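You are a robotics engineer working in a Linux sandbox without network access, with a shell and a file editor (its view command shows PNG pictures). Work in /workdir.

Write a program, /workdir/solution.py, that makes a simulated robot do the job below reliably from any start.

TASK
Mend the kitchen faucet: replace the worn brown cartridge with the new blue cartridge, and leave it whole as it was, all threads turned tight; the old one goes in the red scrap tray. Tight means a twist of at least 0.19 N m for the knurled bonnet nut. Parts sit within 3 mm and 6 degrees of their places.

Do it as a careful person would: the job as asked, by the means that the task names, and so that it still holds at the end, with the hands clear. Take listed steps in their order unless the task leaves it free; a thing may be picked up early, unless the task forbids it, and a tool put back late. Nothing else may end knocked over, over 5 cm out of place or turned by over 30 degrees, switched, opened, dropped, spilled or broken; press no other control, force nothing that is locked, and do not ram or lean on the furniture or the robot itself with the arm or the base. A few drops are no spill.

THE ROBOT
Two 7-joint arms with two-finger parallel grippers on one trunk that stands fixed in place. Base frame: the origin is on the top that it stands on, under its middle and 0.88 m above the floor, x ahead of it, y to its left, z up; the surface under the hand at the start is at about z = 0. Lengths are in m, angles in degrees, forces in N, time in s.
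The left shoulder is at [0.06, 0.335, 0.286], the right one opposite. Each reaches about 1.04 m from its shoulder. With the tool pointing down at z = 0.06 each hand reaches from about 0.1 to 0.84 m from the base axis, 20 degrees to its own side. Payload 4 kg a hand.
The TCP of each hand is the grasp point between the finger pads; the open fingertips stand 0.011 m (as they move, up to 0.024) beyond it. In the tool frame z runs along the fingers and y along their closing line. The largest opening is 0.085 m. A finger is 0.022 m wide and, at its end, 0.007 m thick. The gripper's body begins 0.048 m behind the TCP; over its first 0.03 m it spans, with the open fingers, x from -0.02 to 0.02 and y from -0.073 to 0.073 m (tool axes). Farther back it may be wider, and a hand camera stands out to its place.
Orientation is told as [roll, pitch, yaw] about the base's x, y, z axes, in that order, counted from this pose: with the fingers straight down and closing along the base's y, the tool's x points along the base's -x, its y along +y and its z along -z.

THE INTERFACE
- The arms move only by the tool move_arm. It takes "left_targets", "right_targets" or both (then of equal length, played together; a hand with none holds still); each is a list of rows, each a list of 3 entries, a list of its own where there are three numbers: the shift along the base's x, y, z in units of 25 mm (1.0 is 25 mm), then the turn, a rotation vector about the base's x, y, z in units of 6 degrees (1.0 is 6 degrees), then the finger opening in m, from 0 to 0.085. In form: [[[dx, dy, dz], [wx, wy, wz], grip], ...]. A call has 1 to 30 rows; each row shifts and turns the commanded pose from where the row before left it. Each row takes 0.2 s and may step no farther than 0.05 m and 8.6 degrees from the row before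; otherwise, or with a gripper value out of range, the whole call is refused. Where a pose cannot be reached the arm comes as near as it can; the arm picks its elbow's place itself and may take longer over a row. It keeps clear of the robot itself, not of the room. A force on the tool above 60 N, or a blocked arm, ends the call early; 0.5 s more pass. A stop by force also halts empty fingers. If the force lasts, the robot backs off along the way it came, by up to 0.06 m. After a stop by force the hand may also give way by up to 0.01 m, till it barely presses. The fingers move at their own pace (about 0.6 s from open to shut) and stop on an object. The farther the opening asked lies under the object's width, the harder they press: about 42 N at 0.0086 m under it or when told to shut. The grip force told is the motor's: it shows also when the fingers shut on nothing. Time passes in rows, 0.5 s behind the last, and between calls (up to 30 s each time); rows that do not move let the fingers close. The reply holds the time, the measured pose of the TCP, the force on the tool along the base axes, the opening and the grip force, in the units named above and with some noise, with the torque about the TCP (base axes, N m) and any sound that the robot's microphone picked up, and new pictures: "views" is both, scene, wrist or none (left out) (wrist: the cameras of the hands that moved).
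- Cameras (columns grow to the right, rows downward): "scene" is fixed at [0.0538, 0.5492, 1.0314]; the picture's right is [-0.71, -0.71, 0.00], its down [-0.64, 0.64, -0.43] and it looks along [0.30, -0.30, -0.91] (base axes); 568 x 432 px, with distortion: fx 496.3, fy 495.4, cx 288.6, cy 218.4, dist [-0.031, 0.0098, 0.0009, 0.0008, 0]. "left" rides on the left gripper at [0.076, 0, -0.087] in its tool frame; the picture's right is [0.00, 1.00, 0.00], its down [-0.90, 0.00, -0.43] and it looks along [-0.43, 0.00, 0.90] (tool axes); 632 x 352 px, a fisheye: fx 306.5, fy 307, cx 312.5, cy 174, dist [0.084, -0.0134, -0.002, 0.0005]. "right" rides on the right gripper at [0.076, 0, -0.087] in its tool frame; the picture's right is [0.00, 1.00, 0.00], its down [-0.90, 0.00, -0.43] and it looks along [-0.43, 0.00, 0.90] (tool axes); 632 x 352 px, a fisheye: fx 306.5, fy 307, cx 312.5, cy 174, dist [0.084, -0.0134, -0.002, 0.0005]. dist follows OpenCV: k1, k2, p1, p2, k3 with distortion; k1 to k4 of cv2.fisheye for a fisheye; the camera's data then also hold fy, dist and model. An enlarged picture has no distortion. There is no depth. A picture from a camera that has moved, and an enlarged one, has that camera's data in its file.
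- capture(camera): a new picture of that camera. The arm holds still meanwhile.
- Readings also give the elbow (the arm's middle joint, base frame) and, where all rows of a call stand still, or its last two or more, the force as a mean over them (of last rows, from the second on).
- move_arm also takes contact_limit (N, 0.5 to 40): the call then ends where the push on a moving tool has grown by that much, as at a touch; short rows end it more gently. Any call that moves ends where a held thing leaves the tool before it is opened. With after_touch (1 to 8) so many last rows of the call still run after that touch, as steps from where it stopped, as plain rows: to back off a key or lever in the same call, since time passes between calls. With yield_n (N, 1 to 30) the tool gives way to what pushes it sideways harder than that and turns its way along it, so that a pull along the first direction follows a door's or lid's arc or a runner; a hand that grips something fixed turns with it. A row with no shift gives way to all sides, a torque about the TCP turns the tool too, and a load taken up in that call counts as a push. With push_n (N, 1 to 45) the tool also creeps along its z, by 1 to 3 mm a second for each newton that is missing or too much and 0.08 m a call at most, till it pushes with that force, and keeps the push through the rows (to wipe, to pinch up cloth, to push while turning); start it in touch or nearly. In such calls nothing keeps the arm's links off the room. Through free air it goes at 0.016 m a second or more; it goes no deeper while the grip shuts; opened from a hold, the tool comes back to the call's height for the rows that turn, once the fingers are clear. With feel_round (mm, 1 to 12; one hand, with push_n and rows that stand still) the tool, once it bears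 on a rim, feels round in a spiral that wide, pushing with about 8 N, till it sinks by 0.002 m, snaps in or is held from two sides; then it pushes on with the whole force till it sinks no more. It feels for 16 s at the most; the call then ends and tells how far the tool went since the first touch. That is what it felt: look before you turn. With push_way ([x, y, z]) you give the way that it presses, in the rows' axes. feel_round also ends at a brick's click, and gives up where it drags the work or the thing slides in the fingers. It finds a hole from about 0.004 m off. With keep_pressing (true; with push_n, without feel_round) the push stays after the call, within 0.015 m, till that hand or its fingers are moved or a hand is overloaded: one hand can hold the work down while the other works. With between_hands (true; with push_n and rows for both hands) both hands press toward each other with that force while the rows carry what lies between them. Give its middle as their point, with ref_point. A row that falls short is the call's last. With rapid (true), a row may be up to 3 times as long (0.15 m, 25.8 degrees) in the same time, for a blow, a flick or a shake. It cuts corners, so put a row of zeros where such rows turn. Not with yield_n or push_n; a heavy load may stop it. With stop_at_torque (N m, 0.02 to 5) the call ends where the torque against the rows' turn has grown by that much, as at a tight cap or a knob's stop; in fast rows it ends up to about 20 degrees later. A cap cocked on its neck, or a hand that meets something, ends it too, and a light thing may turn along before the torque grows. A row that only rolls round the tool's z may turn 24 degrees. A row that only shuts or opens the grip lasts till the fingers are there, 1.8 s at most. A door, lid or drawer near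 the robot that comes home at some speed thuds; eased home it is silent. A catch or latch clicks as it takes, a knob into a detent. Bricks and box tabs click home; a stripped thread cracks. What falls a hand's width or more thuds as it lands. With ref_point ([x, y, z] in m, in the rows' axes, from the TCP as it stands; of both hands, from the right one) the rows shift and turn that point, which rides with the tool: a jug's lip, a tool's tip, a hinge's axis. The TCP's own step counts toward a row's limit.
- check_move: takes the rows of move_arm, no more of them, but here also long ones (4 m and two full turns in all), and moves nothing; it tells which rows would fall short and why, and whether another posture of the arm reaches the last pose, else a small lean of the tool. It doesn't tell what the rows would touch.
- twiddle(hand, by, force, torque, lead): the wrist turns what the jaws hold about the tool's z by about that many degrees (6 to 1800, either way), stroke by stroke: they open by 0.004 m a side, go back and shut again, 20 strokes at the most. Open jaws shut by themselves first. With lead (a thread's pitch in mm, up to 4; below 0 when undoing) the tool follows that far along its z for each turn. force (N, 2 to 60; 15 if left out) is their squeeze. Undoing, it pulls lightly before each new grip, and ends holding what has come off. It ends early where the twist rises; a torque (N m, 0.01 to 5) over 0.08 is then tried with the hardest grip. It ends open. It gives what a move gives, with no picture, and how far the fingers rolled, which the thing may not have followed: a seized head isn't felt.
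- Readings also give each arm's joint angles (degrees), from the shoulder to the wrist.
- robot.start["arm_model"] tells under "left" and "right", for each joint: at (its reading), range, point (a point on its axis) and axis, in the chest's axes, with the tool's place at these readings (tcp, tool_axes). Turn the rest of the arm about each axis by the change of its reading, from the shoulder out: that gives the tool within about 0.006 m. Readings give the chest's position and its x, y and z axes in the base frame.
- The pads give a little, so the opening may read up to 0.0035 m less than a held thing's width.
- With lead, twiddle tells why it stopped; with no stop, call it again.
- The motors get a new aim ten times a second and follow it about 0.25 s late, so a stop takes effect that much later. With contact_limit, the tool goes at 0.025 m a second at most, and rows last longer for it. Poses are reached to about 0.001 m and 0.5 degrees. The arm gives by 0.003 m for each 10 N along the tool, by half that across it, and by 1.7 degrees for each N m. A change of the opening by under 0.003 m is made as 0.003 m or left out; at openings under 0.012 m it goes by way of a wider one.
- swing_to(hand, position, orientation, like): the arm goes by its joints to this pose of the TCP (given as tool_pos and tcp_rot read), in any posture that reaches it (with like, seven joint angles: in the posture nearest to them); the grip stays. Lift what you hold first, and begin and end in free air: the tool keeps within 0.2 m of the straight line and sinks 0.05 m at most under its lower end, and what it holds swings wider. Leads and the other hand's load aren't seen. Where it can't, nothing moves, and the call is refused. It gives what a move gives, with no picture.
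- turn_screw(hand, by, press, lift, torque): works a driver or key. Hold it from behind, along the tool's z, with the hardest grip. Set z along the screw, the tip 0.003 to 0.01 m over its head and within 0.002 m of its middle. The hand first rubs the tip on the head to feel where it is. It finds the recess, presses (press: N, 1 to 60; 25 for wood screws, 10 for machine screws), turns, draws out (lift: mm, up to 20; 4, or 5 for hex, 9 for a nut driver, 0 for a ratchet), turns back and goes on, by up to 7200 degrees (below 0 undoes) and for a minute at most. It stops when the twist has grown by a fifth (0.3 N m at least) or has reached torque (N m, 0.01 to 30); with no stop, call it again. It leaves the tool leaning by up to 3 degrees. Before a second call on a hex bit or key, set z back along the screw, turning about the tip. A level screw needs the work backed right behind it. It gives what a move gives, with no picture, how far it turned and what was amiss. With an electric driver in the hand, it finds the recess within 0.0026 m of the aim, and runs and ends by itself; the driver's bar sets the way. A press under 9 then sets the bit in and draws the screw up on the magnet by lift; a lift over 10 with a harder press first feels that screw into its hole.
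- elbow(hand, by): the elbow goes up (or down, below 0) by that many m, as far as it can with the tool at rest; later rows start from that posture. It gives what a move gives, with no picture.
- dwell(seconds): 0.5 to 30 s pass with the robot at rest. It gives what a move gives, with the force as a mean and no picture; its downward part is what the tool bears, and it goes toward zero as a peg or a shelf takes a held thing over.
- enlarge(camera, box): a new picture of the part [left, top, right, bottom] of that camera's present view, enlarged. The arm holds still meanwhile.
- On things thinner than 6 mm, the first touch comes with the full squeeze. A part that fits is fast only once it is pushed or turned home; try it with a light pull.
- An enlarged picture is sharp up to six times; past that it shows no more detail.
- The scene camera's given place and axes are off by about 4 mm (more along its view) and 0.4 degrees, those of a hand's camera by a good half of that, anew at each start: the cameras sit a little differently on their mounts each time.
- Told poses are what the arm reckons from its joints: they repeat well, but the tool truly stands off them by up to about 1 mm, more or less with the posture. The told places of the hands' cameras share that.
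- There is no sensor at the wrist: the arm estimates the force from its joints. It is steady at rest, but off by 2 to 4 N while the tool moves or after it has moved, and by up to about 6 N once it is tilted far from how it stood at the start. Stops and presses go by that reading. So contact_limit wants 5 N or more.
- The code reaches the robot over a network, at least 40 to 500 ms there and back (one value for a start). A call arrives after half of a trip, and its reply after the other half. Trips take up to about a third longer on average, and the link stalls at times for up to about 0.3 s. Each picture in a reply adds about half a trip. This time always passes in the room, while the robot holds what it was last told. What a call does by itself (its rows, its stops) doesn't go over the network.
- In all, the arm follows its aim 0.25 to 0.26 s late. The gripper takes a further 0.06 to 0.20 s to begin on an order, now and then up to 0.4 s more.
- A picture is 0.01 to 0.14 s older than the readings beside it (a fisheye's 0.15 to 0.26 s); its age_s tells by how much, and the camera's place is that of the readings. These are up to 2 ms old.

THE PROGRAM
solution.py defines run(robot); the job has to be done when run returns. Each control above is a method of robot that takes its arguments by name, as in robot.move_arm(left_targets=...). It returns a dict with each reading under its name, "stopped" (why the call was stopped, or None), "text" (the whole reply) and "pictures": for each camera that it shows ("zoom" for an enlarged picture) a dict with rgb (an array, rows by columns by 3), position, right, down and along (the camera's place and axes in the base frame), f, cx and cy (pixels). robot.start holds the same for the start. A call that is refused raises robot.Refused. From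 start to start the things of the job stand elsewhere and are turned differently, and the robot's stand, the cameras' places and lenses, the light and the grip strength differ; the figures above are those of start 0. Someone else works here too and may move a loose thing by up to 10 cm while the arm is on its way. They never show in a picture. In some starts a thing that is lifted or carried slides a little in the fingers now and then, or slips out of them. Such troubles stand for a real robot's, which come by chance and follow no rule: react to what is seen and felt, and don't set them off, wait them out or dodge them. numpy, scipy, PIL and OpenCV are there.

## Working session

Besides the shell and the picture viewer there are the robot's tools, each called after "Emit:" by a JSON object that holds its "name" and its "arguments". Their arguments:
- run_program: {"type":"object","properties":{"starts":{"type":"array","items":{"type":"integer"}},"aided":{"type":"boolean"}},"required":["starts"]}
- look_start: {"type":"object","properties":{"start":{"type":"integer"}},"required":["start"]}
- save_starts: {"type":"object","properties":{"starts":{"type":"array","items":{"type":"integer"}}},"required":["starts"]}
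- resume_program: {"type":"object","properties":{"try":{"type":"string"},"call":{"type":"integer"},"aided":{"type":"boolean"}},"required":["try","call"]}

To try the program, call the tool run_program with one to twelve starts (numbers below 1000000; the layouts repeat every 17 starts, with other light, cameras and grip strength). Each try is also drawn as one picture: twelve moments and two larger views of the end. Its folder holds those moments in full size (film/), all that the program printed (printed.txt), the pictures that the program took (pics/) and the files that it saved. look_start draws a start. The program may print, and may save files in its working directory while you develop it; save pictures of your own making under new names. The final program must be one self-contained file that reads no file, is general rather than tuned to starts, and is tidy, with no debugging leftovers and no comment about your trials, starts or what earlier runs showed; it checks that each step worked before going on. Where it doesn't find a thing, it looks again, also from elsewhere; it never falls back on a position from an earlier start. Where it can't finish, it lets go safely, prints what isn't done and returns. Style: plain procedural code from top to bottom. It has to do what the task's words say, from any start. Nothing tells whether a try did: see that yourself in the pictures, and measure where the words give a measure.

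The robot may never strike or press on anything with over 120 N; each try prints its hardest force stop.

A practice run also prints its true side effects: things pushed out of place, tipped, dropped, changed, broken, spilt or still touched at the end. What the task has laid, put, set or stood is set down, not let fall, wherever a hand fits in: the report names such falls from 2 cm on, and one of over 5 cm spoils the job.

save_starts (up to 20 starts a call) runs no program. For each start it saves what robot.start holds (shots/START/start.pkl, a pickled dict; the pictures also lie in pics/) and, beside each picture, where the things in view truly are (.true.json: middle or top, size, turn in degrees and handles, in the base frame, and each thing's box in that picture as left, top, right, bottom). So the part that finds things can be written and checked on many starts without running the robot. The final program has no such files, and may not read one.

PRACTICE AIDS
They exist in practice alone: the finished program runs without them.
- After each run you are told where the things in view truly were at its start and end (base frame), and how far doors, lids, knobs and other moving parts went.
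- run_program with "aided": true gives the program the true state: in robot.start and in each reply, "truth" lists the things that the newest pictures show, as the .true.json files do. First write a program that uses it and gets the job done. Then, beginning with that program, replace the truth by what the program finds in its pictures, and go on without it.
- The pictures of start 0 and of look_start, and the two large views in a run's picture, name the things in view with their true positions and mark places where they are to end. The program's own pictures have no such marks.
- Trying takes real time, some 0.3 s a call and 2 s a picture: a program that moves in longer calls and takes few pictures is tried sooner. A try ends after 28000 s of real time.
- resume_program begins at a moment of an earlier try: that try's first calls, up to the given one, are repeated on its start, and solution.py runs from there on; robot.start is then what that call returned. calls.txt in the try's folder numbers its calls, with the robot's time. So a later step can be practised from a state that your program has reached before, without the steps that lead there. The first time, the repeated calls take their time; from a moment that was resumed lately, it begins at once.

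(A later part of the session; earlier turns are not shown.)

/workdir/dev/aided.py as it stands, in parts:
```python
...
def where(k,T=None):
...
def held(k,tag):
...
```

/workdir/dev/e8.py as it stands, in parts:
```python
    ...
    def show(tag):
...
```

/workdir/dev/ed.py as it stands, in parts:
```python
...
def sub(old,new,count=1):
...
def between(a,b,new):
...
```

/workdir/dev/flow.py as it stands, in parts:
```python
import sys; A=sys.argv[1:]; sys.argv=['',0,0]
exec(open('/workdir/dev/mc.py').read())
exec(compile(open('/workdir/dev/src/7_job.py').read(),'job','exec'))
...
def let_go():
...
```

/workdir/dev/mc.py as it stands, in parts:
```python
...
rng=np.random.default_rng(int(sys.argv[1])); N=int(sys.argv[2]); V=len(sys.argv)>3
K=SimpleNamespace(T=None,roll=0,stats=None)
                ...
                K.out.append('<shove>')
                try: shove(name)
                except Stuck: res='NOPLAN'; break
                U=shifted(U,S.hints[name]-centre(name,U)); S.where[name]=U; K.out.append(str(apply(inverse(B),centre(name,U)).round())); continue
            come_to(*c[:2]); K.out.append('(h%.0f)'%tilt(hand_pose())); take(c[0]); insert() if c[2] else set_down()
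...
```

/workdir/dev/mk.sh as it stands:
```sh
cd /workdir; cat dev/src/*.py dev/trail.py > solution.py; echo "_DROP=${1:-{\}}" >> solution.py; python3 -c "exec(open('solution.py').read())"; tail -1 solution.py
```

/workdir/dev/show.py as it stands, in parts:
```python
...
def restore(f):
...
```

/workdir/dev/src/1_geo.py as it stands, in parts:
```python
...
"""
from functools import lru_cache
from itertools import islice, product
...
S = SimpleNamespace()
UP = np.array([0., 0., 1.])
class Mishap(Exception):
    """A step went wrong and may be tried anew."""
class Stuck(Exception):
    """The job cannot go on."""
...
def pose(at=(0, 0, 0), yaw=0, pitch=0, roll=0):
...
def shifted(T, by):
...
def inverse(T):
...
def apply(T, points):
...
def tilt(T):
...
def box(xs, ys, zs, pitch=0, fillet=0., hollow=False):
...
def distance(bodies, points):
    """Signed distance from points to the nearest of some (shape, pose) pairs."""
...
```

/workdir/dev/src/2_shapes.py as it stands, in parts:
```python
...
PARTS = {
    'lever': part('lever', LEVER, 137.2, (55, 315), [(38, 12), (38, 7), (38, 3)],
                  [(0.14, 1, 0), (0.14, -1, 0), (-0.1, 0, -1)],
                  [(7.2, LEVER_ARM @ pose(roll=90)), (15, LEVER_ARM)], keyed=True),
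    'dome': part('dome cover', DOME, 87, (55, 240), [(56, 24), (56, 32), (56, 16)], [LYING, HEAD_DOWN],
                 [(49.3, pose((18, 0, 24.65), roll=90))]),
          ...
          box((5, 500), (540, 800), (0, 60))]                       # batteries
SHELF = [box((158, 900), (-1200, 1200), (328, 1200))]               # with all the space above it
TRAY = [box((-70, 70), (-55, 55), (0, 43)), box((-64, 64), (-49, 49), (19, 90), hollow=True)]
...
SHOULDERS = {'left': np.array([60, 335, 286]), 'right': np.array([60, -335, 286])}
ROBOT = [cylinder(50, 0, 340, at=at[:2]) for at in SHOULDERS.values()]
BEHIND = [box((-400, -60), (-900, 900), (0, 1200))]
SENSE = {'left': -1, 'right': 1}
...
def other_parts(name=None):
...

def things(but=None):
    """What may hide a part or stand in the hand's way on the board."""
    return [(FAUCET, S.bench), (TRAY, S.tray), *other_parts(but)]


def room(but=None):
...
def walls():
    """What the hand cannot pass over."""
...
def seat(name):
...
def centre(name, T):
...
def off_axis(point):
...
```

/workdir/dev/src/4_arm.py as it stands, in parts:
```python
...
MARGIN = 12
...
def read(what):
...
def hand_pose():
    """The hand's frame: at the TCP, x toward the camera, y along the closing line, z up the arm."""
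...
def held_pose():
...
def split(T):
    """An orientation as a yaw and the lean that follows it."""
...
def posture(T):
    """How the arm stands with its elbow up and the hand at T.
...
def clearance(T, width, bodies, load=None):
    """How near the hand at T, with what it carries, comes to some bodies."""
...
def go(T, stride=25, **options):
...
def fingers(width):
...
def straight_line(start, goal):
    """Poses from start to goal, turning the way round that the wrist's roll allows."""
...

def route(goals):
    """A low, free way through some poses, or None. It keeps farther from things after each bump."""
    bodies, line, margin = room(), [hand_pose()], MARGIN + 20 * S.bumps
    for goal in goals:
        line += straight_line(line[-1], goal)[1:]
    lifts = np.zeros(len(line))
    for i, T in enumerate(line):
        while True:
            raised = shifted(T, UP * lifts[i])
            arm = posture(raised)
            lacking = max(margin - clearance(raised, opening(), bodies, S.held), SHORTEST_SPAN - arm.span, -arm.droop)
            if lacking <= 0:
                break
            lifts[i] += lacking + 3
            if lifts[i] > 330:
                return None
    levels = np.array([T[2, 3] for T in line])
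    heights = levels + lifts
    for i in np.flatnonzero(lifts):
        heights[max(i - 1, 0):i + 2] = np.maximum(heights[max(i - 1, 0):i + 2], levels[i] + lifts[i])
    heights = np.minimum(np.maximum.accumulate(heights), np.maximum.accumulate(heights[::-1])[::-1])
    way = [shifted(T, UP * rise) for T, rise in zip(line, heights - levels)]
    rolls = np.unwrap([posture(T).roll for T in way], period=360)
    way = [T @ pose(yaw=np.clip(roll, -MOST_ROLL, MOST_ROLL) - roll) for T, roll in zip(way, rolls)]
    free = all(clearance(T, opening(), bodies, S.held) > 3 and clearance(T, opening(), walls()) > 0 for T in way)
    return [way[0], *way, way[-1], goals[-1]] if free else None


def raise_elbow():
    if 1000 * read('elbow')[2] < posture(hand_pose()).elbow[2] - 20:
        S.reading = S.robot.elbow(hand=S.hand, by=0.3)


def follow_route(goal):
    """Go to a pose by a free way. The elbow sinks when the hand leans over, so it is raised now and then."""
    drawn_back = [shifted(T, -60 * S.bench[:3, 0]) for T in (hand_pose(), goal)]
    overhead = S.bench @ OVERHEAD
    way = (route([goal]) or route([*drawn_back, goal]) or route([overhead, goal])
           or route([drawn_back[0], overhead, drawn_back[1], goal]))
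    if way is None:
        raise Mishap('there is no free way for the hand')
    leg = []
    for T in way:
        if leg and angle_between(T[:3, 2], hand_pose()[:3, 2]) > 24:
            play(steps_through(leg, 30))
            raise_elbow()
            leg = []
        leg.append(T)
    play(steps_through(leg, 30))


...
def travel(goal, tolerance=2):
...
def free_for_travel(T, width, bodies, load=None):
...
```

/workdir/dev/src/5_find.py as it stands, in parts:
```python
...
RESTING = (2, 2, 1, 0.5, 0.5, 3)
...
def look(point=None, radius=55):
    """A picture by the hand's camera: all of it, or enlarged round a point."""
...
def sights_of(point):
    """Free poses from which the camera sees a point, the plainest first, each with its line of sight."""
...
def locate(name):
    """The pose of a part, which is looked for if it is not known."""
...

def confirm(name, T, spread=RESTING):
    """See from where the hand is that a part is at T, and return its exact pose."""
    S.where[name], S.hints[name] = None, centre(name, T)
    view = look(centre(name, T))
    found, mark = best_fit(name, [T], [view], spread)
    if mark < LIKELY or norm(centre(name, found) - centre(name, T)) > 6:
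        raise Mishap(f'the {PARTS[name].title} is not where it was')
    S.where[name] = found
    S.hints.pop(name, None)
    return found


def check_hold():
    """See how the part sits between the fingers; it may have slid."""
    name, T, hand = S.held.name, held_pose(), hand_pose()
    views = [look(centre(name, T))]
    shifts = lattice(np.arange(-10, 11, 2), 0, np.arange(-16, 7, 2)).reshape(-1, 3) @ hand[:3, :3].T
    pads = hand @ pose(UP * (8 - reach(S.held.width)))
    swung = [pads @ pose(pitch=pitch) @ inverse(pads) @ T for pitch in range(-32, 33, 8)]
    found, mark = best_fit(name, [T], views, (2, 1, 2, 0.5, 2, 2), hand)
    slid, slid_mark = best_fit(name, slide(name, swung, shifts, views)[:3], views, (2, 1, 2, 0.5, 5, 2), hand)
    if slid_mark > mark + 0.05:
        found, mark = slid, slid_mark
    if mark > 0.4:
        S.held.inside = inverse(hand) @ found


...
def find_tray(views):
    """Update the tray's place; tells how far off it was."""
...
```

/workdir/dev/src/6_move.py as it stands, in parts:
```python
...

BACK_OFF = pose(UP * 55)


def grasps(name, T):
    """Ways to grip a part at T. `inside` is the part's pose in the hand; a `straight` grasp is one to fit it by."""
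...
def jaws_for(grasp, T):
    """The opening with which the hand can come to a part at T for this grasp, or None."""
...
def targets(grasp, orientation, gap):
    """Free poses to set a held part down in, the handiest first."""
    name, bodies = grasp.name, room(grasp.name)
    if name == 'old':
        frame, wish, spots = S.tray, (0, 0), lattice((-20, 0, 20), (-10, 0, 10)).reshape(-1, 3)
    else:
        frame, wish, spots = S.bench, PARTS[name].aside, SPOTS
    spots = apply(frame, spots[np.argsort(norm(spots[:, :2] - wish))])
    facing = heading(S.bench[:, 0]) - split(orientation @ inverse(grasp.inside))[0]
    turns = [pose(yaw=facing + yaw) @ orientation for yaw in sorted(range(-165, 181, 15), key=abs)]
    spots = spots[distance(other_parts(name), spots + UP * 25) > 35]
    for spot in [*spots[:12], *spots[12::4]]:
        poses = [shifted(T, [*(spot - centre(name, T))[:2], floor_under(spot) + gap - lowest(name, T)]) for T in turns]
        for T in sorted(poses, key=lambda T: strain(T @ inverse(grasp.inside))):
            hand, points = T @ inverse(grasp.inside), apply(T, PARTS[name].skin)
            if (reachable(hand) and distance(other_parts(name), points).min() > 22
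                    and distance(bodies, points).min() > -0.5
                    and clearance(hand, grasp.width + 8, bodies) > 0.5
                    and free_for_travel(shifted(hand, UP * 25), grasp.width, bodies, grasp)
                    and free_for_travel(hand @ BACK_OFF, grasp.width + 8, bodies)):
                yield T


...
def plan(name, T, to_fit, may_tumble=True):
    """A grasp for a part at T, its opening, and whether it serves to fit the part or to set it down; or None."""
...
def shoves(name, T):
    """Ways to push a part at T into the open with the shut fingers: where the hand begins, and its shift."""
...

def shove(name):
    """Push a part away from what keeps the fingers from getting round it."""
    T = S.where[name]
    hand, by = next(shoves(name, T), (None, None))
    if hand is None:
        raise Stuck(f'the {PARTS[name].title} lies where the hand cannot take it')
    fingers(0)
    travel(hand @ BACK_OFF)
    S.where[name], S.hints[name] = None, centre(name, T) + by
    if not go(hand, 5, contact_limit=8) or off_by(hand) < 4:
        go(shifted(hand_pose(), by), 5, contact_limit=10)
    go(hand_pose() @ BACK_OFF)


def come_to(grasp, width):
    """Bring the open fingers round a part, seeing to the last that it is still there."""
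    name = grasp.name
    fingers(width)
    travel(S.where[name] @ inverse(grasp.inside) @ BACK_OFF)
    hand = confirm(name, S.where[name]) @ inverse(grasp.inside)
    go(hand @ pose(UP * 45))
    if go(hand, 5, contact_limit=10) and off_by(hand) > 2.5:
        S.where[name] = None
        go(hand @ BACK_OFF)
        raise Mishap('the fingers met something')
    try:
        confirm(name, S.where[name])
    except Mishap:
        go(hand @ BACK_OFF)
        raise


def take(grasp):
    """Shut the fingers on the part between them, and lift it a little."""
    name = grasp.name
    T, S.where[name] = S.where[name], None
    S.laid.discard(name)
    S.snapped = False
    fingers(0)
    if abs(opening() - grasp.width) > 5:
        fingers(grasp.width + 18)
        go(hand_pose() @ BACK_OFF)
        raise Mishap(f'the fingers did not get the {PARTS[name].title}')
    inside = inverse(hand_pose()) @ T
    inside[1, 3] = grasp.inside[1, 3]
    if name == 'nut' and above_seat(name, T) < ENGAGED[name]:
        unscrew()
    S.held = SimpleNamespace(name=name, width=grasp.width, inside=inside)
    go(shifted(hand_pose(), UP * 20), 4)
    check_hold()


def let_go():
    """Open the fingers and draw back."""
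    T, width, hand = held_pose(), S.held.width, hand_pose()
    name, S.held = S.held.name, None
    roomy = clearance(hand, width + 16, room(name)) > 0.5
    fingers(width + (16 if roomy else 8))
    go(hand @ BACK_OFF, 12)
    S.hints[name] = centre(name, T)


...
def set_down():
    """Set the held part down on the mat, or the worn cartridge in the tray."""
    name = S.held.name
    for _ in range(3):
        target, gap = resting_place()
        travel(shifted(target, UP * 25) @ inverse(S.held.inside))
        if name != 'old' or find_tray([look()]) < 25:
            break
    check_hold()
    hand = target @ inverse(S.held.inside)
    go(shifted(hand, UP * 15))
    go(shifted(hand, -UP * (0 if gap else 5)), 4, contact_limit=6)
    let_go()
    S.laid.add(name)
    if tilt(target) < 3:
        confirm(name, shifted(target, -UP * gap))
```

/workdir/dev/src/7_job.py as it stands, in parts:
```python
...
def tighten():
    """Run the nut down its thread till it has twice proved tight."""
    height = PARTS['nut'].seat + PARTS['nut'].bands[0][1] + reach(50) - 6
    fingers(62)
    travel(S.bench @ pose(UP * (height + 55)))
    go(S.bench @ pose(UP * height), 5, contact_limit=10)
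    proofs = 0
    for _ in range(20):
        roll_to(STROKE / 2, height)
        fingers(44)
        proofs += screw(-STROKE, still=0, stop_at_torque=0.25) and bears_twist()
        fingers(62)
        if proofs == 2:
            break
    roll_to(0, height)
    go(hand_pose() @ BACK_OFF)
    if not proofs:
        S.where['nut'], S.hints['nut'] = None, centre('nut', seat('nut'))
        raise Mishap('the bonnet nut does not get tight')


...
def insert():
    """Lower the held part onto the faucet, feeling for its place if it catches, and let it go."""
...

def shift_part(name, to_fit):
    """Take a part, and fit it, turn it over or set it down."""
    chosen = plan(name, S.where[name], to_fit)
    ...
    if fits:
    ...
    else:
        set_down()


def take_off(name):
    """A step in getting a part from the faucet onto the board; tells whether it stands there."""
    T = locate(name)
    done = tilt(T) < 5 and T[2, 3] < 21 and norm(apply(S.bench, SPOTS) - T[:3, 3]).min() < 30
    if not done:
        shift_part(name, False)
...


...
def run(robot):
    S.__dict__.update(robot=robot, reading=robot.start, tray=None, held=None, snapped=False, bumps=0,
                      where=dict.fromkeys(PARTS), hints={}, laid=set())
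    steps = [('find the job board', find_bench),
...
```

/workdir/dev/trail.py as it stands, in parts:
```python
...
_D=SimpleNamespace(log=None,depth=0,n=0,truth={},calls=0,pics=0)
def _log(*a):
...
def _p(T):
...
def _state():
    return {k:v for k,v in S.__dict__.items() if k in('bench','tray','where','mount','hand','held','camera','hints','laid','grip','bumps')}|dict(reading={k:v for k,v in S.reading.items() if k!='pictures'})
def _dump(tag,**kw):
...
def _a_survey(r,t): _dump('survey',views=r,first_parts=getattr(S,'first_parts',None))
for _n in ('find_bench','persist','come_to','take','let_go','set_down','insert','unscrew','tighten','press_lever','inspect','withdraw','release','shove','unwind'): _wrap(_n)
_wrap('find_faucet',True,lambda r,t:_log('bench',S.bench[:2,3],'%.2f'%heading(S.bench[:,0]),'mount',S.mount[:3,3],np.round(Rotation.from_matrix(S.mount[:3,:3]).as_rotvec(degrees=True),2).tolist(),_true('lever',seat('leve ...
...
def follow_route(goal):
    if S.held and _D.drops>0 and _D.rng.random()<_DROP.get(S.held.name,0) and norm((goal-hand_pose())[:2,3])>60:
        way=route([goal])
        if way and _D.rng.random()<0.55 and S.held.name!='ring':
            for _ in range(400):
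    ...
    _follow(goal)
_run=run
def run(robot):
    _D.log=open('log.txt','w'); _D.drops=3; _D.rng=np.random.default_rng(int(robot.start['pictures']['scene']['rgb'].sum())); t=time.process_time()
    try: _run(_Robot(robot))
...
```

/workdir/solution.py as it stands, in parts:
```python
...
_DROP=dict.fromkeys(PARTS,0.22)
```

```bash
cd /workdir && python3 dev/show.py runs/020_start206/d007_ident_nut.pkl && cat > /tmp/a.py <<'E'
exec(open('/workdir/dev/show.py').read().split("if __name__")[0])
d,_=restore('/workdir/runs/020_start206/d008_noplan.pkl')
for n,T in S.where.items():
    if T is not None: print(n,apply(inverse(S.bench),centre(n,T)).round(1),round(tilt(T)))
print(apply(inverse(S.bench),SHOULDERS[S.hand]))
for n,t in d['truth'].items(): print(n,apply(inverse(S.bench),np.array(t.get('centre',[0,0,0]))*1000).round(1))
T=d['T']; G=list(grasps('nut',T)); print(len(G),[jaws_for(g,T) for g in G if jaws_for(g,T)])
print(plan('dome',S.where['dome'],False))
print(plan('lever',S.where['lever'],False))
E
python3 /tmp/a.py
```

```text
lever [ 54.9 315.1  35.3] 0
dome [ 54.9 239.9  38.1] 0
nut [ 48.2 219.7  41. ] 90
ring [  0.  -0. 123.] 0
old [  0.   -0.  111.5] 0
new [  56.3 -155.1   46.8] 0
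[-299.6   -46.24  286.  ]
new blue cartridge [  57.7 -156.7   53. ]
pressure ring [  0.1  -0.  123. ]
dome cover [ 62.8 270.5  42. ]
knurled bonnet nut [ 58.5 218.7  42. ]
lever handle [ 21.8 314.2  34. ]
worn brown cartridge [ -1.8  -0.3 117. ]
red scrap tray [-322.5 -385.8    0. ]
moisture meter [260.  206.7 373. ]
voltage pen [263.  106.5 370. ]
faucet body [-48.2   0.6  58. ]
faucet leaflet [245.2  22.  133. ]
faucet job board [-9.9 -0.2 15. ]
toe kick panel [-82.1 508.    8. ]
laser measure [265.1   6.1 374. ]
charged battery [ 75.1 587.7  26. ]
flat battery gauge button [167.1 564.7  15. ]
55 []
(namespace(name='dome', width=56, inside=array([[  0.5 ,  -0.87,  -0.  ,  -0.  ],
       [  0.87,   0.5 ,   0.  ,   0.  ],
       [  0.  ,   0.  ,   1.  , -36.16],
       [  0.  ,   0.  ,   0.  ,   1.  ]]), straight=True, cost=np.float64(2.0172328980647847)), 74, False)
(namespace(name='lever', width=38, inside=array([[  0.84,  -0.48,   0.26,  -3.11],
       [  0.5 ,   0.87,  -0.  ,   0.  ],
       [ -0.22,   0.13,   0.97, -26.82],
       [  0.  ,   0.  ,   0.  ,   1.  ]]), straight=False, cost=np.float64(3.285217701949927)), 56, False)
```

View /workdir/pics/show.png

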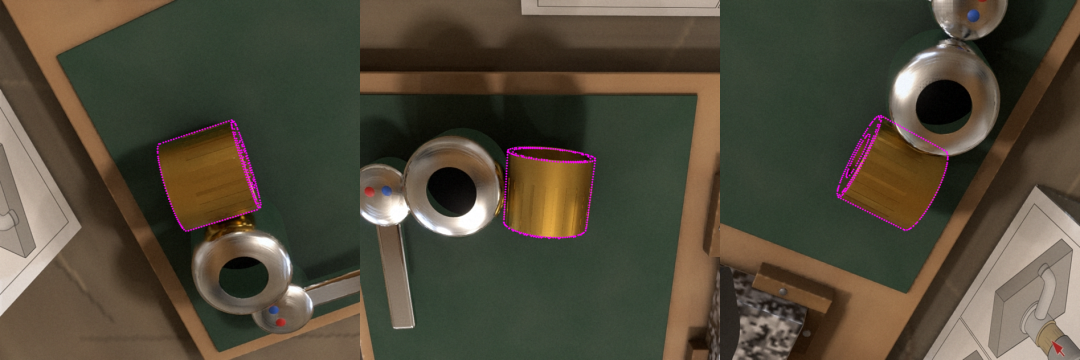

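```bash
cd /workdir && python3 - <<'E'
import glob,re,numpy as np
out=[]
for f in sorted(glob.glob('runs/0*_start*/log.txt')):
    L=open(f).read().split('\n')
    for i,l in enumerate(L[:-1]):
        if 'go->' in l and 'let_go' in L[i+1]:
            v=re.findall(r'\[([^\]]*)\]',l)
            try:
                a,b=[np.array(x.split(),float) for x in v[:2]]
                t=float(re.findall(r' t([\d.]+)',l)[0])
                out.append((round(a[2]-b[2],1),t,'True' in l,f[5:17]))
            except Exception as e: pass
print(len(out)); out.sort(); print(out[:12]); print(out[-14:])
E
grep -h "is not where it was" runs/0*/log.txt | wc -l; grep -l "is not where it was" runs/0*/log.txt; ls runs | wc -l
```

```text
183
[(np.float64(-0.5), 59.2, False, '018_start108'), (np.float64(0.4), 65.9, False, '018_start108'), (np.float64(0.6), 0.3, False, '013_start9/l'), (np.float64(0.8), 44.8, False, '020_start209'), (np.float64(2.4), 14.7, True, '013_start0/l'), (np.float64(2.7), 0.8, True, '013_start0/l'), (np.float64(2.8), 0.0, True, '013_start0/l'), (np.float64(3.1), 0.3, True, '013_start0/l'), (np.float64(3.2), 0.3, True, '013_start0/l'), (np.float64(3.7), 0.3, True, '013_start0/l'), (np.float64(4.0), 1.2, True, '019_start207'), (np.float64(4.0), 14.9, True, '019_start204')]
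[(np.float64(9.8), 0.4, True, '016_start4/l'), (np.float64(11.1), 0.4, True, '012_start2/l'), (np.float64(11.1), 0.6, True, '013_start7/l'), (np.float64(11.6), 0.3, True, '013_start11/'), (np.float64(11.8), 0.1, True, '013_start5/l'), (np.float64(11.8), 0.5, True, '013_start5/l'), (np.float64(11.9), 0.5, True, '013_start5/l'), (np.float64(12.0), 0.2, True, '013_start5/l'), (np.float64(12.0), 0.4, True, '013_start5/l'), (np.float64(12.0), 0.4, True, '013_start5/l'), (np.float64(12.0), 0.6, True, '013_start5/l'), (np.float64(12.1), 0.1, True, '013_start5/l'), (np.float64(93.0), 0.4, False, '013_start3/l'), (np.float64(240.2), 59.0, True, '018_start106')]
7
runs/013_start9/log.txt
runs/016_start5/log.txt
runs/016_start9/log.txt
runs/018_start108/log.txt
runs/019_start207/log.txt
runs/020_start200/log.txt
runs/020_start211/log.txt
60
```

```bash
cd /workdir && python3 - <<'E'
import glob,re,numpy as np
out=[]
for f in sorted(glob.glob('runs/0*_start*/log.txt')):
    if int(f[5:8])<16: continue
    L=open(f).read().split('\n')
    for i,l in enumerate(L[:-1]):
        if 'go->' in l and 'let_go' in L[i+1]:
            v=re.findall(r'\[([^\]]*)\]',l)
            a,b=[np.array(x.split(),float) for x in v[:2]]
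            t=float(re.findall(r' t([\d.]+)',l)[0])
            out.append((float(round(a[2]-b[2],1)),t,'True' in l,f[5:17]))
print(len(out)); out.sort(); print(out[-14:])
E
grep -B6 -A8 "240.2\|go-> True.* t59.0" runs/018_start106/log.txt | cut -c1-200 | head -40
```

```text
129
[(5.9, 0.6, True, '020_start200'), (5.9, 1.1, True, '016_start1/l'), (6.0, 0.2, True, '016_start4/l'), (6.0, 0.7, True, '020_start200'), (6.3, 0.6, True, '020_start200'), (6.6, 60.1, True, '020_start200'), (8.4, 0.6, True, '016_start3/l'), (8.7, 0.4, True, '016_start5/l'), (9.2, 0.2, True, '016_start15/'), (9.2, 0.3, True, '016_start1/l'), (9.2, 0.4, True, '016_start8/l'), (9.5, 0.9, True, '016_start9/l'), (9.8, 0.4, True, '016_start4/l'), (240.2, 59.0, True, '018_start106')]
 146  373.1       !! Mishap stopped in row 21 (right hand): the arm was blocked (hand on something outside); the commanded pose is now the measured one | hand [ 62.2 293.1 266.2] y106.1 t59.3 w37.8 st
 146  373.1   put_away
 146  373.1    set_down [-340.2  239.1    0. ] y-10.5 t90.0 0
 147  378.1       !! Mishap stopped in row 21 (right hand): the arm was blocked; the commanded pose is now the measured one | hand [ 63.7 295.6 266.8] y105.6 t59.1 w37.8 stopped in row 21 (right hand)
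 147  378.1   !! Stuck a step keeps going wrong | hand [ 63.7 295.6 266.8] y105.6 t59.1 w37.8 stopped in row 21 (right hand): the arm was blocked; the commanded pose is now the measured one
 147  378.1  withdraw
 148  379.4   go-> True [ 61.2 295.7 264. ] y106.1 t59.0 aim [ 63.7 295.6  23.8] y105.6 t59.1 F [3.3, 0.7, -0.5] held [ 58.1 301.6 255.8] y10.3 t90.0
 148  379.4   let_go
 149  379.4     SOUND ['heard: thud']
 150  382.0      !! Mishap stopped in row 5 (right hand): the arm was blocked; the commanded pose is now the measured one | hand [ 72.4 270.9 280. ] y105.7 t59.0 w46.7 stopped in row 5 (right hand): t
 150  382.0  end cpu 57
```

```bash
cd /workdir && cp -r dev/src dev/src_020 && cat dev/ed.py && cat > /tmp/e.py <<'E'
import sys; sys.path.insert(0,'/workdir/dev')
from ed import *
sub('''SHELF = [box(''','''BOARD_SPACE = [box((-140, 120), (-360, 360), (0, 86))]              # where a loose part may turn up
SHELF = [box(''')
sub('''    """A low, free way through some poses, or None. It keeps farther from things after each bump."""
    bodies, line, margin = room(), [hand_pose()], MARGIN + 20 * S.bumps
''','''    """A free way through some poses, or None. It keeps farther from things after each bump."""
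    bodies, line, margin = [*room(), (BOARD_SPACE, S.bench)], [hand_pose()], MARGIN + 20 * S.bumps
''')
sub('''def confirm(name, T, spread=RESTING):
    """See from where the hand is that a part is at T, and return its exact pose."""
    S.where[name], S.hints[name] = None, centre(name, T)
''','''def forget(name, T):
    """Have a part looked for again, first at T."""
    S.where[name], S.hints[name] = None, centre(name, T)


def confirm(name, T, spread=RESTING):
    """See from where the hand is that a part is at T, and return its exact pose."""
    forget(name, T)
''')
sub('''def check_hold():''','''def review(name):
    """After trouble with a part: look at it afresh, and see whether the others on the board have moved."""
    fingers(85)
    if S.where[name] is not None:
        forget(name, S.where[name])
    for other, T in list(S.where.items()):
        if T is not None and off_axis(T[:3, 3]) > 30:
            with suppress(Mishap):
                travel(sights_of(centre(other, T))[0][0])
                confirm(other, T)
    for other in (name, *PARTS):
        locate(other)
    S.unsure, S.taken = False, []


def check_hold():''')
sub('from functools import','from contextlib import suppress\nfrom functools import')
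sub('''    name, bodies = grasp.name, room(grasp.name)
    if name == 'old':''','''    name, bodies, others = grasp.name, room(grasp.name), other_parts(grasp.name) + S.taken
    if name == 'old':''')
sub("spots = spots[distance(other_parts(name), spots + UP * 25) > 35]","spots = spots[distance(others, spots + UP * 25) > 35]")
sub("distance(other_parts(name), points).min() > 22","distance(others, points).min() > SPACING")
sub("BACK_OFF = pose(UP * 55)\n","BACK_OFF = pose(UP * 55)\nSPACING = 22\n")
sub('''def shove(name):
    """Push a part away from what keeps the fingers from getting round it."""
    T = S.where[name]
    hand, by = next(shoves(name, T), (None, None))
    if hand is None:
        raise Stuck(f'the {PARTS[name].title} lies where the hand cannot take it')
    fingers(0)
    travel(hand @ BACK_OFF)
    S.where[name], S.hints[name] = None, centre(name, T) + by
''','''def shove(name, hand, by):
    """Push a part away from what keeps the fingers from getting round it."""
    fingers(0)
    travel(hand @ BACK_OFF)
    forget(name, shifted(S.where[name], by))
''')
sub('''        S.where[name] = None
        go(hand @ BACK_OFF)
        raise Mishap('the fingers met something')''','''        go(hand @ BACK_OFF)
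        raise Mishap('the fingers met something')''')
sub('''    T, S.where[name] = S.where[name], None
    S.laid.discard(name)''','''    T = S.where[name]
    forget(name, T)
    S.laid.discard(name)''')
sub('''    go(hand @ BACK_OFF, 12)
    S.hints[name] = centre(name, T)
''','''    go(hand @ BACK_OFF, 12)
''')
sub('''    T, width, hand = held_pose(), S.held.width, hand_pose()
    name, S.held = S.held.name, None
''','''    name, width, hand = S.held.name, S.held.width, hand_pose()
    forget(name, held_pose())
    S.held = None
''')
sub('''        travel(shifted(target, UP * 25) @ inverse(S.held.inside))
        if name != 'old' or find_tray([look()]) < 25:
            break
    check_hold()
    hand = target @ inverse(S.held.inside)
    go(shifted(hand, UP * 15))
    go(shifted(hand, -UP * (0 if gap else 5)), 4, contact_limit=6)
    let_go()
    S.laid.add(name)
    if tilt(target) < 3:
        confirm(name, shifted(target, -UP * gap))
''','''        travel(BACK_OFF @ target @ inverse(S.held.inside))
        if name != 'old' or find_tray([look()]) < 25:
            break
    check_hold()
    hand = target @ inverse(S.held.inside)
    go(shifted(hand, UP * 52))
    go(shifted(hand, -UP * (0 if gap else 5)), 4, contact_limit=6)
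    if hand_pose()[2, 3] > hand[2, 3] + 8:
        S.taken.append((PARTS[name].shape, target))
        go(BACK_OFF @ hand_pose())
        raise Mishap(f'something stands where the {PARTS[name].title} should go')
    let_go()
    S.laid.add(name)
    if max(tilt(target), tilt(hand)) < 10:
        confirm(name, shifted(target, -UP * gap))
''')
sub("and free_for_travel(shifted(hand, UP * 25), grasp.width, bodies, grasp)","and free_for_travel(BACK_OFF @ hand, grasp.width, bodies, grasp)")
sub('''        S.where['nut'], S.hints['nut'] = None, centre('nut', seat('nut'))
''','')
between('def shift_part(name, to_fit):','def take_off(name):','''def carry_out(grasp, width, fits):
    """Take a part as planned, and fit it, turn it over or set it down."""
    come_to(grasp, width)
    take(grasp)
    if fits:
        insert()
    else:
        set_down()


def make_room(name):
    """Take a neighbour away that crowds a part, or else push the part into the open."""
    points = apply(S.where[name], PARTS[name].skin)
    for other, T in S.where.items():
        if other != name and off_axis(T[:3, 3]) > 30 and distance([(PARTS[other].shape, T)], points).min() < SPACING - 4:
            chosen = plan(other, T, False)
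            if chosen:
                return carry_out(*chosen)
    for hand, by in shoves(name, S.where[name]):
        return shove(name, hand, by)
    raise Stuck(f'the {PARTS[name].title} lies where the hand cannot take it')


def shift_part(name, to_fit):
    """Bring a part one move nearer to the faucet, or to its place on the board."""
    chosen = plan(name, S.where[name], to_fit)
    if chosen is None:
        review(name)
        chosen = plan(name, S.where[name], to_fit)
    if chosen is None:
        make_room(name)
    else:
        carry_out(*chosen)


''')
sub('''                set_down()
            if step(*names):
                return
        except Mishap as mishap:
''','''                set_down()
            if S.unsure and names:
                review(*names)
            if step(*names):
                return
        except Mishap as mishap:
            S.unsure = True
''')
sub('''held=None, snapped=False, bumps=0,
                      where=dict.fromkeys(PARTS), hints={}, laid=set())''','''held=None, snapped=False, bumps=0,
                      where=dict.fromkeys(PARTS), hints={}, laid=set(), unsure=False, taken=[])''')
E
python3 /tmp/e.py; grep -n "def take_off" -B4 dev/src/7_job.py; cat dev/off.py | head -20
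```

```text
import glob
def sub(old,new,count=1):
    hits=[f for f in sorted(glob.glob('/workdir/dev/src/*.py'))+['/workdir/dev/trail.py'] if old in open(f).read()]
    assert len(hits)==1,(hits,old)
    s=open(hits[0]).read(); assert s.count(old)==count,(s.count(old),old)
    open(hits[0],'w').write(s.replace(old,new))

def between(a,b,new):
    hits=[f for f in sorted(glob.glob('/workdir/dev/src/*.py'))+['/workdir/dev/trail.py'] if a in open(f).read()]
    assert len(hits)==1,(hits,a)
    s=open(hits[0]).read(); i=s.index(a); j=s.index(b,i+1) if b else len(s)
    open(hits[0],'w').write(s[:i]+new+s[j:])
164-    else:
165-        carry_out(*chosen)
166-
167-
168:def take_off(name):
import sys,glob,pickle,time,os
import numpy as np, cv2
sys.path.insert(0,'/workdir/dev')
from mont import mont
for f in sorted(glob.glob('/workdir/dev/src/*.py')): exec(compile(open(f).read(),f,'exec'))
np.set_printoptions(precision=2,suppress=True,linewidth=170)
NAMES=dict(lever='lever handle',dome='dome cover',nut='knurled bonnet nut',ring='pressure ring',old='worn brown cartridge',new='new blue cartridge')
HGT=dict(lever=35,dome=49,nut=42,ring=8,old=76,new=76)
def load(f): return pickle.load(open(f,'rb'))
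def tpose(k,truth):
    t=[t for t in truth if t['name']==NAMES[k]]
    if not t: return None
    t=t[0]; T=pose(np.array(t['centre'])*1000,t['yaw']+90)
    return T@pose((dict(lever=33.5,old=1.7,new=1.7).get(k,0),0,-HGT[k]/2))
def draw(view,items,others=(),im=None):
    im=view.picture["rgb"][:,:,::-1].copy() if im is None else im
    for k,T,*c in items:
        for u in outline(k,T,view,others=others)[1]: cv2.circle(im,tuple(np.round(u*16).astype(int)),16 if view.picture["rgb"].shape[0]>500 else 4,c[0] if c else (255,0,255),-1,cv2.LINE_AA,4)
    return im
def crop(view,im,P,half,size=440):
```

```bash
cd /workdir && cat > /tmp/e.py <<'E'
import sys; sys.path.insert(0,'/workdir/dev')
from ed import *
sub("    if max(tilt(target), tilt(hand)) < 10:","    if tilt(target) < 3 and tilt(hand) < 20:")
sub('''    for other, T in S.where.items():
        if other != name and off_axis(T[:3, 3]) > 30 and distance([(PARTS[other].shape, T)], points).min() < SPACING - 4:
            chosen = plan(other, T, False)
''','''    for other, T in loose_parts(name):
        if distance([(PARTS[other].shape, T)], points).min() < SPACING - 4:
            chosen = plan(other, T, False)
''')
sub('''    for other, T in list(S.where.items()):
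        if T is not None and off_axis(T[:3, 3]) > 30:
            with suppress(Mishap):
                travel(sights_of(centre(other, T))[0][0])
                confirm(other, T)
''','''    for other, T in loose_parts(name):
        with suppress(Mishap):
            travel(sights_of(centre(other, T))[0][0])
            confirm(other, T)
''')
sub('''def things(but=None):''','''def loose_parts(but):
    """Names and poses of the parts that are known to lie off the faucet."""
    return [(name, T) for name, T in S.where.items() if name != but and T is not None and off_axis(T[:3, 3]) > 30]


def things(but=None):''')
sub("'release','shove','unwind')","'release','shove','unwind','review','make_room')")
sub("'laid','grip','bumps')","'laid','grip','bumps','taken')")
sub("_run=run\n","""_confirm=confirm
def confirm(name,*a):
    r=_confirm(name,*a)
    if not S.unsure and _D.fakes>0 and _D.rng.random()<_DROP.get('fake',0):
        _D.fakes-=1; _log('DROP fake',name,_p(r)); raise Mishap('fake')
    return r
_run=run
""")
sub("_D.drops=3;","_D.drops=3; _D.fakes=4;")
E
python3 /tmp/e.py
sed -i 's/snapped=False/snapped=False,unsure=False,taken=[]/' dev/mc.py dev/flow.py
python3 - <<'E'
s=open('/workdir/dev/mc.py').read()
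s=s.replace("""                try: shove(name)
                except Stuck: res='NOPLAN'; break
""","""                try: make_room(name)
                except Stuck: res='NOPLAN'; break
                if S.where[name] is not None: K.out.append('<neighbour>'); continue
""")
open('/workdir/dev/mc.py','w').write(s)
E
sh dev/mk.sh; (timeout 560 python3 dev/flow.py 0 1 2 3 4 5 6 7 8 9 10 11 12 13 14 15 16 > /tmp/flow.txt 2>&1 &) ; timeout 540 python3 dev/mc.py 31 150 > /tmp/mc.txt 2>&1; cut -c1-250 /tmp/flow.txt; wc -l /tmp/mc.txt; grep -v " ok " /tmp/mc.txt | cut -c1-200; grep "!\|shove" /tmp/mc.txt | cut -c1-200
```

```text
_DROP={}
0 [151. 695. 103.   0. 411.] sh [-257.  -82.] [ 170. -391.]camera
1 [159. 693.  98.   0. 366.] sh [-284.  -13.] [ 195. -285.]camera
2 [155. 699.  97.   0. 343.] sh [-299.  -50.]
3 [160. 643.  96.   0. 397.] sh [-282.  -82.]
4 [149. 692.  95.   0. 422.] sh [-343.  -98.]
5 [161. 700. 103.   0. 426.] sh [-200. -158.]
6 [149. 604. 101.   0. 410.] sh [-252.  -36.] [ 197. -436.]camera
7 [155. 600.  87.   0. 374.] sh [-205.  -41.]
150 /tmp/mc.txt
32 LOOP L5 nut [  5. 273.  28.] t180 !there is no free way f!there is no free way f!there is no free way f!there is no free way f!there is no free way f!there is no free way f [ 38 374  62   0 250] 11
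11 ok L5 nut [ 50. -33.  56.] t180 <shove>[ 86. -16.  56.](h60)>t90(h29)(h45)>t0(h33) [144 588  92   1 250] 11s
32 LOOP L5 nut [  5. 273.  28.] t180 !there is no free way f!there is no free way f!there is no free way f!there is no free way f!there is no free way f!there is no free way f [ 38 374  62   0 250] 11
70 ok L12 lever [-15.  66.  64.] t90 <shove>[21. 83. 64.](h31)>t0(h35)(h0)fit [137 512  69   0 250] 2s
```

```bash
cd /workdir && cat > /tmp/e.py <<'E'
import sys; sys.path.insert(0,'/workdir/dev')
from ed import *
sub('''def route(goals):
    """A free way through some poses, or None. It keeps farther from things after each bump."""
    bodies, line, margin = [*room(), (BOARD_SPACE, S.bench)], [hand_pose()], MARGIN + 20 * S.bumps
''','''def route(goals, bodies):
    """A way through some poses that passes over some bodies, or None. It keeps farther off after each bump."""
    line, margin = [hand_pose()], MARGIN + 20 * S.bumps
''')
sub('''    way = (route([goal]) or route([*drawn_back, goal]) or route([overhead, goal])
           or route([drawn_back[0], overhead, drawn_back[1], goal]))
    if way is None:
        raise Mishap('there is no free way for the hand')
''','''    detours = [], drawn_back, [overhead], [drawn_back[0], overhead, drawn_back[1]]
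    for shunned, detour in product(([(BOARD_SPACE, S.bench)], []), detours):
        way = route([*detour, goal], room() + shunned)
        if way:
            break
    else:
        raise Mishap('there is no free way for the hand')
''')
sub("        way=route([goal])\n","        way=route([goal],room()+[(BOARD_SPACE,S.bench)])\n")
E
python3 /tmp/e.py; sh dev/mk.sh "dict(dict.fromkeys(PARTS,0.15),fake=0.08)"; cat /tmp/flow.txt | tail -9 | cut -c1-200; time python3 dev/mc.py 31 150 32; time python3 dev/flow.py 16; ps aux | grep python | head
```

```text
_DROP=dict(dict.fromkeys(PARTS,0.15),fake=0.08)
2 [155. 699.  97.   0. 343.] sh [-299.  -50.]
3 [160. 643.  96.   0. 397.] sh [-282.  -82.]
4 [149. 692.  95.   0. 422.] sh [-343.  -98.]
5 [161. 700. 103.   0. 426.] sh [-200. -158.]
6 [149. 604. 101.   0. 410.] sh [-252.  -36.] [ 197. -436.]camera
7 [155. 600.  87.   0. 374.] sh [-205.  -41.]
8 [155. 693.  95.   0. 418.] sh [-363.  -67.]
9 [161. 696.  96.   0. 381.] sh [-372.  -83.] [ 183. -303.]camera
10 [158. 651.  85.   0. 359.] sh [-374.  -27.]
32 LOOP L5 nut [  5. 273.  28.] t180 !there is no free way f!there is no free way f!there is no free way f!there is no free way f!there is no free way f!there is no free way f [ 38 374  62   0 250] 16s
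16 [144. 697.  96.   0. 337.] sh [-317.  -94.] [ 170. -391.]camera
agent     4485  0.0  0.0   7696  3292 ?        S    00:21   0:00 timeout 560 python3 dev/flow.py 0 1 2 3 4 5 6 7 8 9 10 11 12 13 14 15 16
agent     4531  0.0  0.0   4320  2652 ?        S    00:27   0:00 grep python
real	0m16.771s
user	0m16.472s
sys	0m0.041s

real	0m30.738s
user	0m30.349s
sys	0m0.025s
```

```bash
cd /workdir && cat > /tmp/a.py <<'E'
exec(open('/workdir/dev/show.py').read().split("if __name__")[0])
d,_=restore('/tmp/mc_31_32.pkl')
g,w,f=plan(d['name'],d['T'],d['to_fit']); goal=d['T']@inverse(g.inside)@BACK_OFF
def P(T): T2=inverse(S.bench)@T; a=posture(T); return T2[:3,3].round(),T2[:3,2].round(2),'span %.0f droop %.0f bend %.0f roll %.0f wall %.0f'%(a.span,a.droop,a.bend,a.roll,clearance(T,85,walls()))
print(P(hand_pose())); print(P(goal))
for T in straight_line(hand_pose(),goal): print(P(T))
import inspect as I
src=open('/workdir/dev/src/4_arm.py').read(); s=src[src.index('def route'):src.index('def raise_elbow')].replace("                return None","                print('lift',i); return None").replace("    free = all","    [print(P(T)) for T in way]\n    free = all")
exec(s); route([goal],room())
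E
python3 /tmp/a.py
```

```text
(array([ -0.,   0., 250.]), array([0., 0., 1.]), 'span 374 droop 62 bend 62 roll -38 wall 51')
(array([-22., 313.,  95.]), array([-0.39,  0.59,  0.71]), 'span 657 droop 99 bend 98 roll 33 wall 24')
(array([ -0.,   0., 250.]), array([-0., -0.,  1.]), 'span 374 droop 62 bend 62 roll -38 wall 51')
(array([ -1.,  18., 241.]), array([-0.03,  0.04,  1.  ]), 'span 377 droop 61 bend 61 roll -39 wall 54')
(array([ -3.,  37., 232.]), array([-0.05,  0.08,  1.  ]), 'span 381 droop 60 bend 60 roll -39 wall 58')
(array([ -4.,  55., 223.]), array([-0.08,  0.12,  0.99]), 'span 389 droop 59 bend 59 roll -38 wall 63')
(array([ -5.,  74., 214.]), array([-0.1 ,  0.15,  0.98]), 'span 398 droop 59 bend 60 roll -37 wall 71')
(array([ -6.,  92., 205.]), array([-0.13,  0.19,  0.97]), 'span 410 droop 60 bend 60 roll -35 wall 81')
(array([ -8., 110., 195.]), array([-0.15,  0.23,  0.96]), 'span 423 droop 60 bend 61 roll -32 wall 94')
(array([ -9., 129., 186.]), array([-0.18,  0.27,  0.95]), 'span 439 droop 62 bend 63 roll -28 wall 102')
(array([-10., 147., 177.]), array([-0.2 ,  0.3 ,  0.93]), 'span 456 droop 64 bend 65 roll -24 wall 85')
(array([-12., 166., 168.]), array([-0.22,  0.34,  0.91]), 'span 474 droop 66 bend 67 roll -19 wall 69')
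(array([-13., 184., 159.]), array([-0.25,  0.37,  0.9 ]), 'span 494 droop 69 bend 70 roll -14 wall 52')
(array([-14., 202., 150.]), array([-0.27,  0.41,  0.87]), 'span 515 droop 72 bend 73 roll -9 wall 36')
(array([-15., 221., 141.]), array([-0.29,  0.44,  0.85]), 'span 537 droop 75 bend 76 roll -3 wall 20')
(array([-17., 239., 132.]), array([-0.31,  0.47,  0.83]), 'span 560 droop 79 bend 80 roll 4 wall 5')
(array([-18., 258., 123.]), array([-0.33,  0.5 ,  0.8 ]), 'span 583 droop 83 bend 84 roll 10 wall -1')
(array([-19., 276., 114.]), array([-0.35,  0.53,  0.77]), 'span 607 droop 88 bend 88 roll 18 wall 5')
(array([-21., 294., 105.]), array([-0.37,  0.56,  0.74]), 'span 632 droop 93 bend 93 roll 25 wall 15')
(array([-22., 313.,  95.]), array([-0.39,  0.59,  0.71]), 'span 657 droop 99 bend 98 roll 33 wall 24')
(array([ -0.,   0., 250.]), array([0., 0., 1.]), 'span 374 droop 62 bend 62 roll -38 wall 51')
(array([ -1.,  18., 241.]), array([-0.03,  0.04,  1.  ]), 'span 377 droop 61 bend 61 roll -39 wall 54')
(array([ -3.,  37., 232.]), array([-0.05,  0.08,  1.  ]), 'span 381 droop 60 bend 60 roll -39 wall 58')
(array([ -4.,  55., 223.]), array([-0.08,  0.12,  0.99]), 'span 389 droop 59 bend 59 roll -38 wall 63')
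(array([ -5.,  74., 214.]), array([-0.1 ,  0.15,  0.98]), 'span 398 droop 59 bend 60 roll -37 wall 71')
(array([ -6.,  92., 205.]), array([-0.13,  0.19,  0.97]), 'span 410 droop 60 bend 60 roll -35 wall 81')
(array([ -8., 110., 195.]), array([-0.15,  0.23,  0.96]), 'span 423 droop 60 bend 61 roll -32 wall 94')
(array([ -9., 129., 186.]), array([-0.18,  0.27,  0.95]), 'span 439 droop 62 bend 63 roll -28 wall 102')
(array([-10., 147., 177.]), array([-0.2 ,  0.3 ,  0.93]), 'span 456 droop 64 bend 65 roll -24 wall 85')
(array([-12., 166., 168.]), array([-0.22,  0.34,  0.91]), 'span 474 droop 66 bend 67 roll -19 wall 69')
(array([-13., 184., 159.]), array([-0.25,  0.37,  0.9 ]), 'span 494 droop 69 bend 70 roll -14 wall 52')
(array([-14., 202., 150.]), array([-0.27,  0.41,  0.87]), 'span 515 droop 72 bend 73 roll -9 wall 36')
(array([-15., 221., 141.]), array([-0.29,  0.44,  0.85]), 'span 537 droop 75 bend 76 roll -3 wall 20')
(array([-17., 239., 132.]), array([-0.31,  0.47,  0.83]), 'span 560 droop 79 bend 80 roll 4 wall 5')
(array([-18., 258., 123.]), array([-0.33,  0.5 ,  0.8 ]), 'span 583 droop 83 bend 84 roll 10 wall -1')
(array([-19., 276., 114.]), array([-0.35,  0.53,  0.77]), 'span 607 droop 88 bend 88 roll 18 wall 5')
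(array([-21., 294., 105.]), array([-0.37,  0.56,  0.74]), 'span 632 droop 93 bend 93 roll 25 wall 15')
(array([-22., 313.,  95.]), array([-0.39,  0.59,  0.71]), 'span 657 droop 99 bend 98 roll 33 wall 24')
```

```bash
cd /workdir && python3 - <<'E'
import sys; sys.path.insert(0,'/workdir/dev')
from ed import *
sub("BEHIND = [box((-400, -60), (-900, 900), (0, 1200))]","BEHIND = [box((-400, -60), (-1500, 1500), (0, 1200))]")
E
sh dev/mk.sh "dict(dict.fromkeys(PARTS,0.15),fake=0.08)"; python3 dev/mc.py 31 150 32; tail -7 /tmp/flow.txt | cut -c1-200
```

```text
_DROP=dict(dict.fromkeys(PARTS,0.15),fake=0.08)
32 ok L5 nut [  5. 273.  28.] t180 <shove>>t0(h3)<neighbour><shove>>t0(h1)<neighbour>(h30)>t180(h30)!there is no better pla(h30)>t90(h60)(h30)>t0(h47) [160 651 102   0 296] 22s
10 [158. 651.  85.   0. 359.] sh [-374.  -27.]
11 [161. 697. 100.   0. 366.] sh [-340.  -94.] [ 187. -392.]camera [ 196. -368.]camera
12 [156. 613.  98.   0. 392.] sh [-297.  -27.] [ 193. -407.]camera [ 192. -316.]camera
13 [160. 695. 101.   0. 391.] sh [-333.  -15.] [ 164. -311.]camera
14 [153. 698.  97.   0. 412.] sh [-322.  -58.] [ 179. -430.]camera [ 190. -350.]camera
15 [162. 691. 125.   0. 376.] sh [-259.  -55.]
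16 [145. 693. 104.   0. 337.] sh [-317.  -94.]
```

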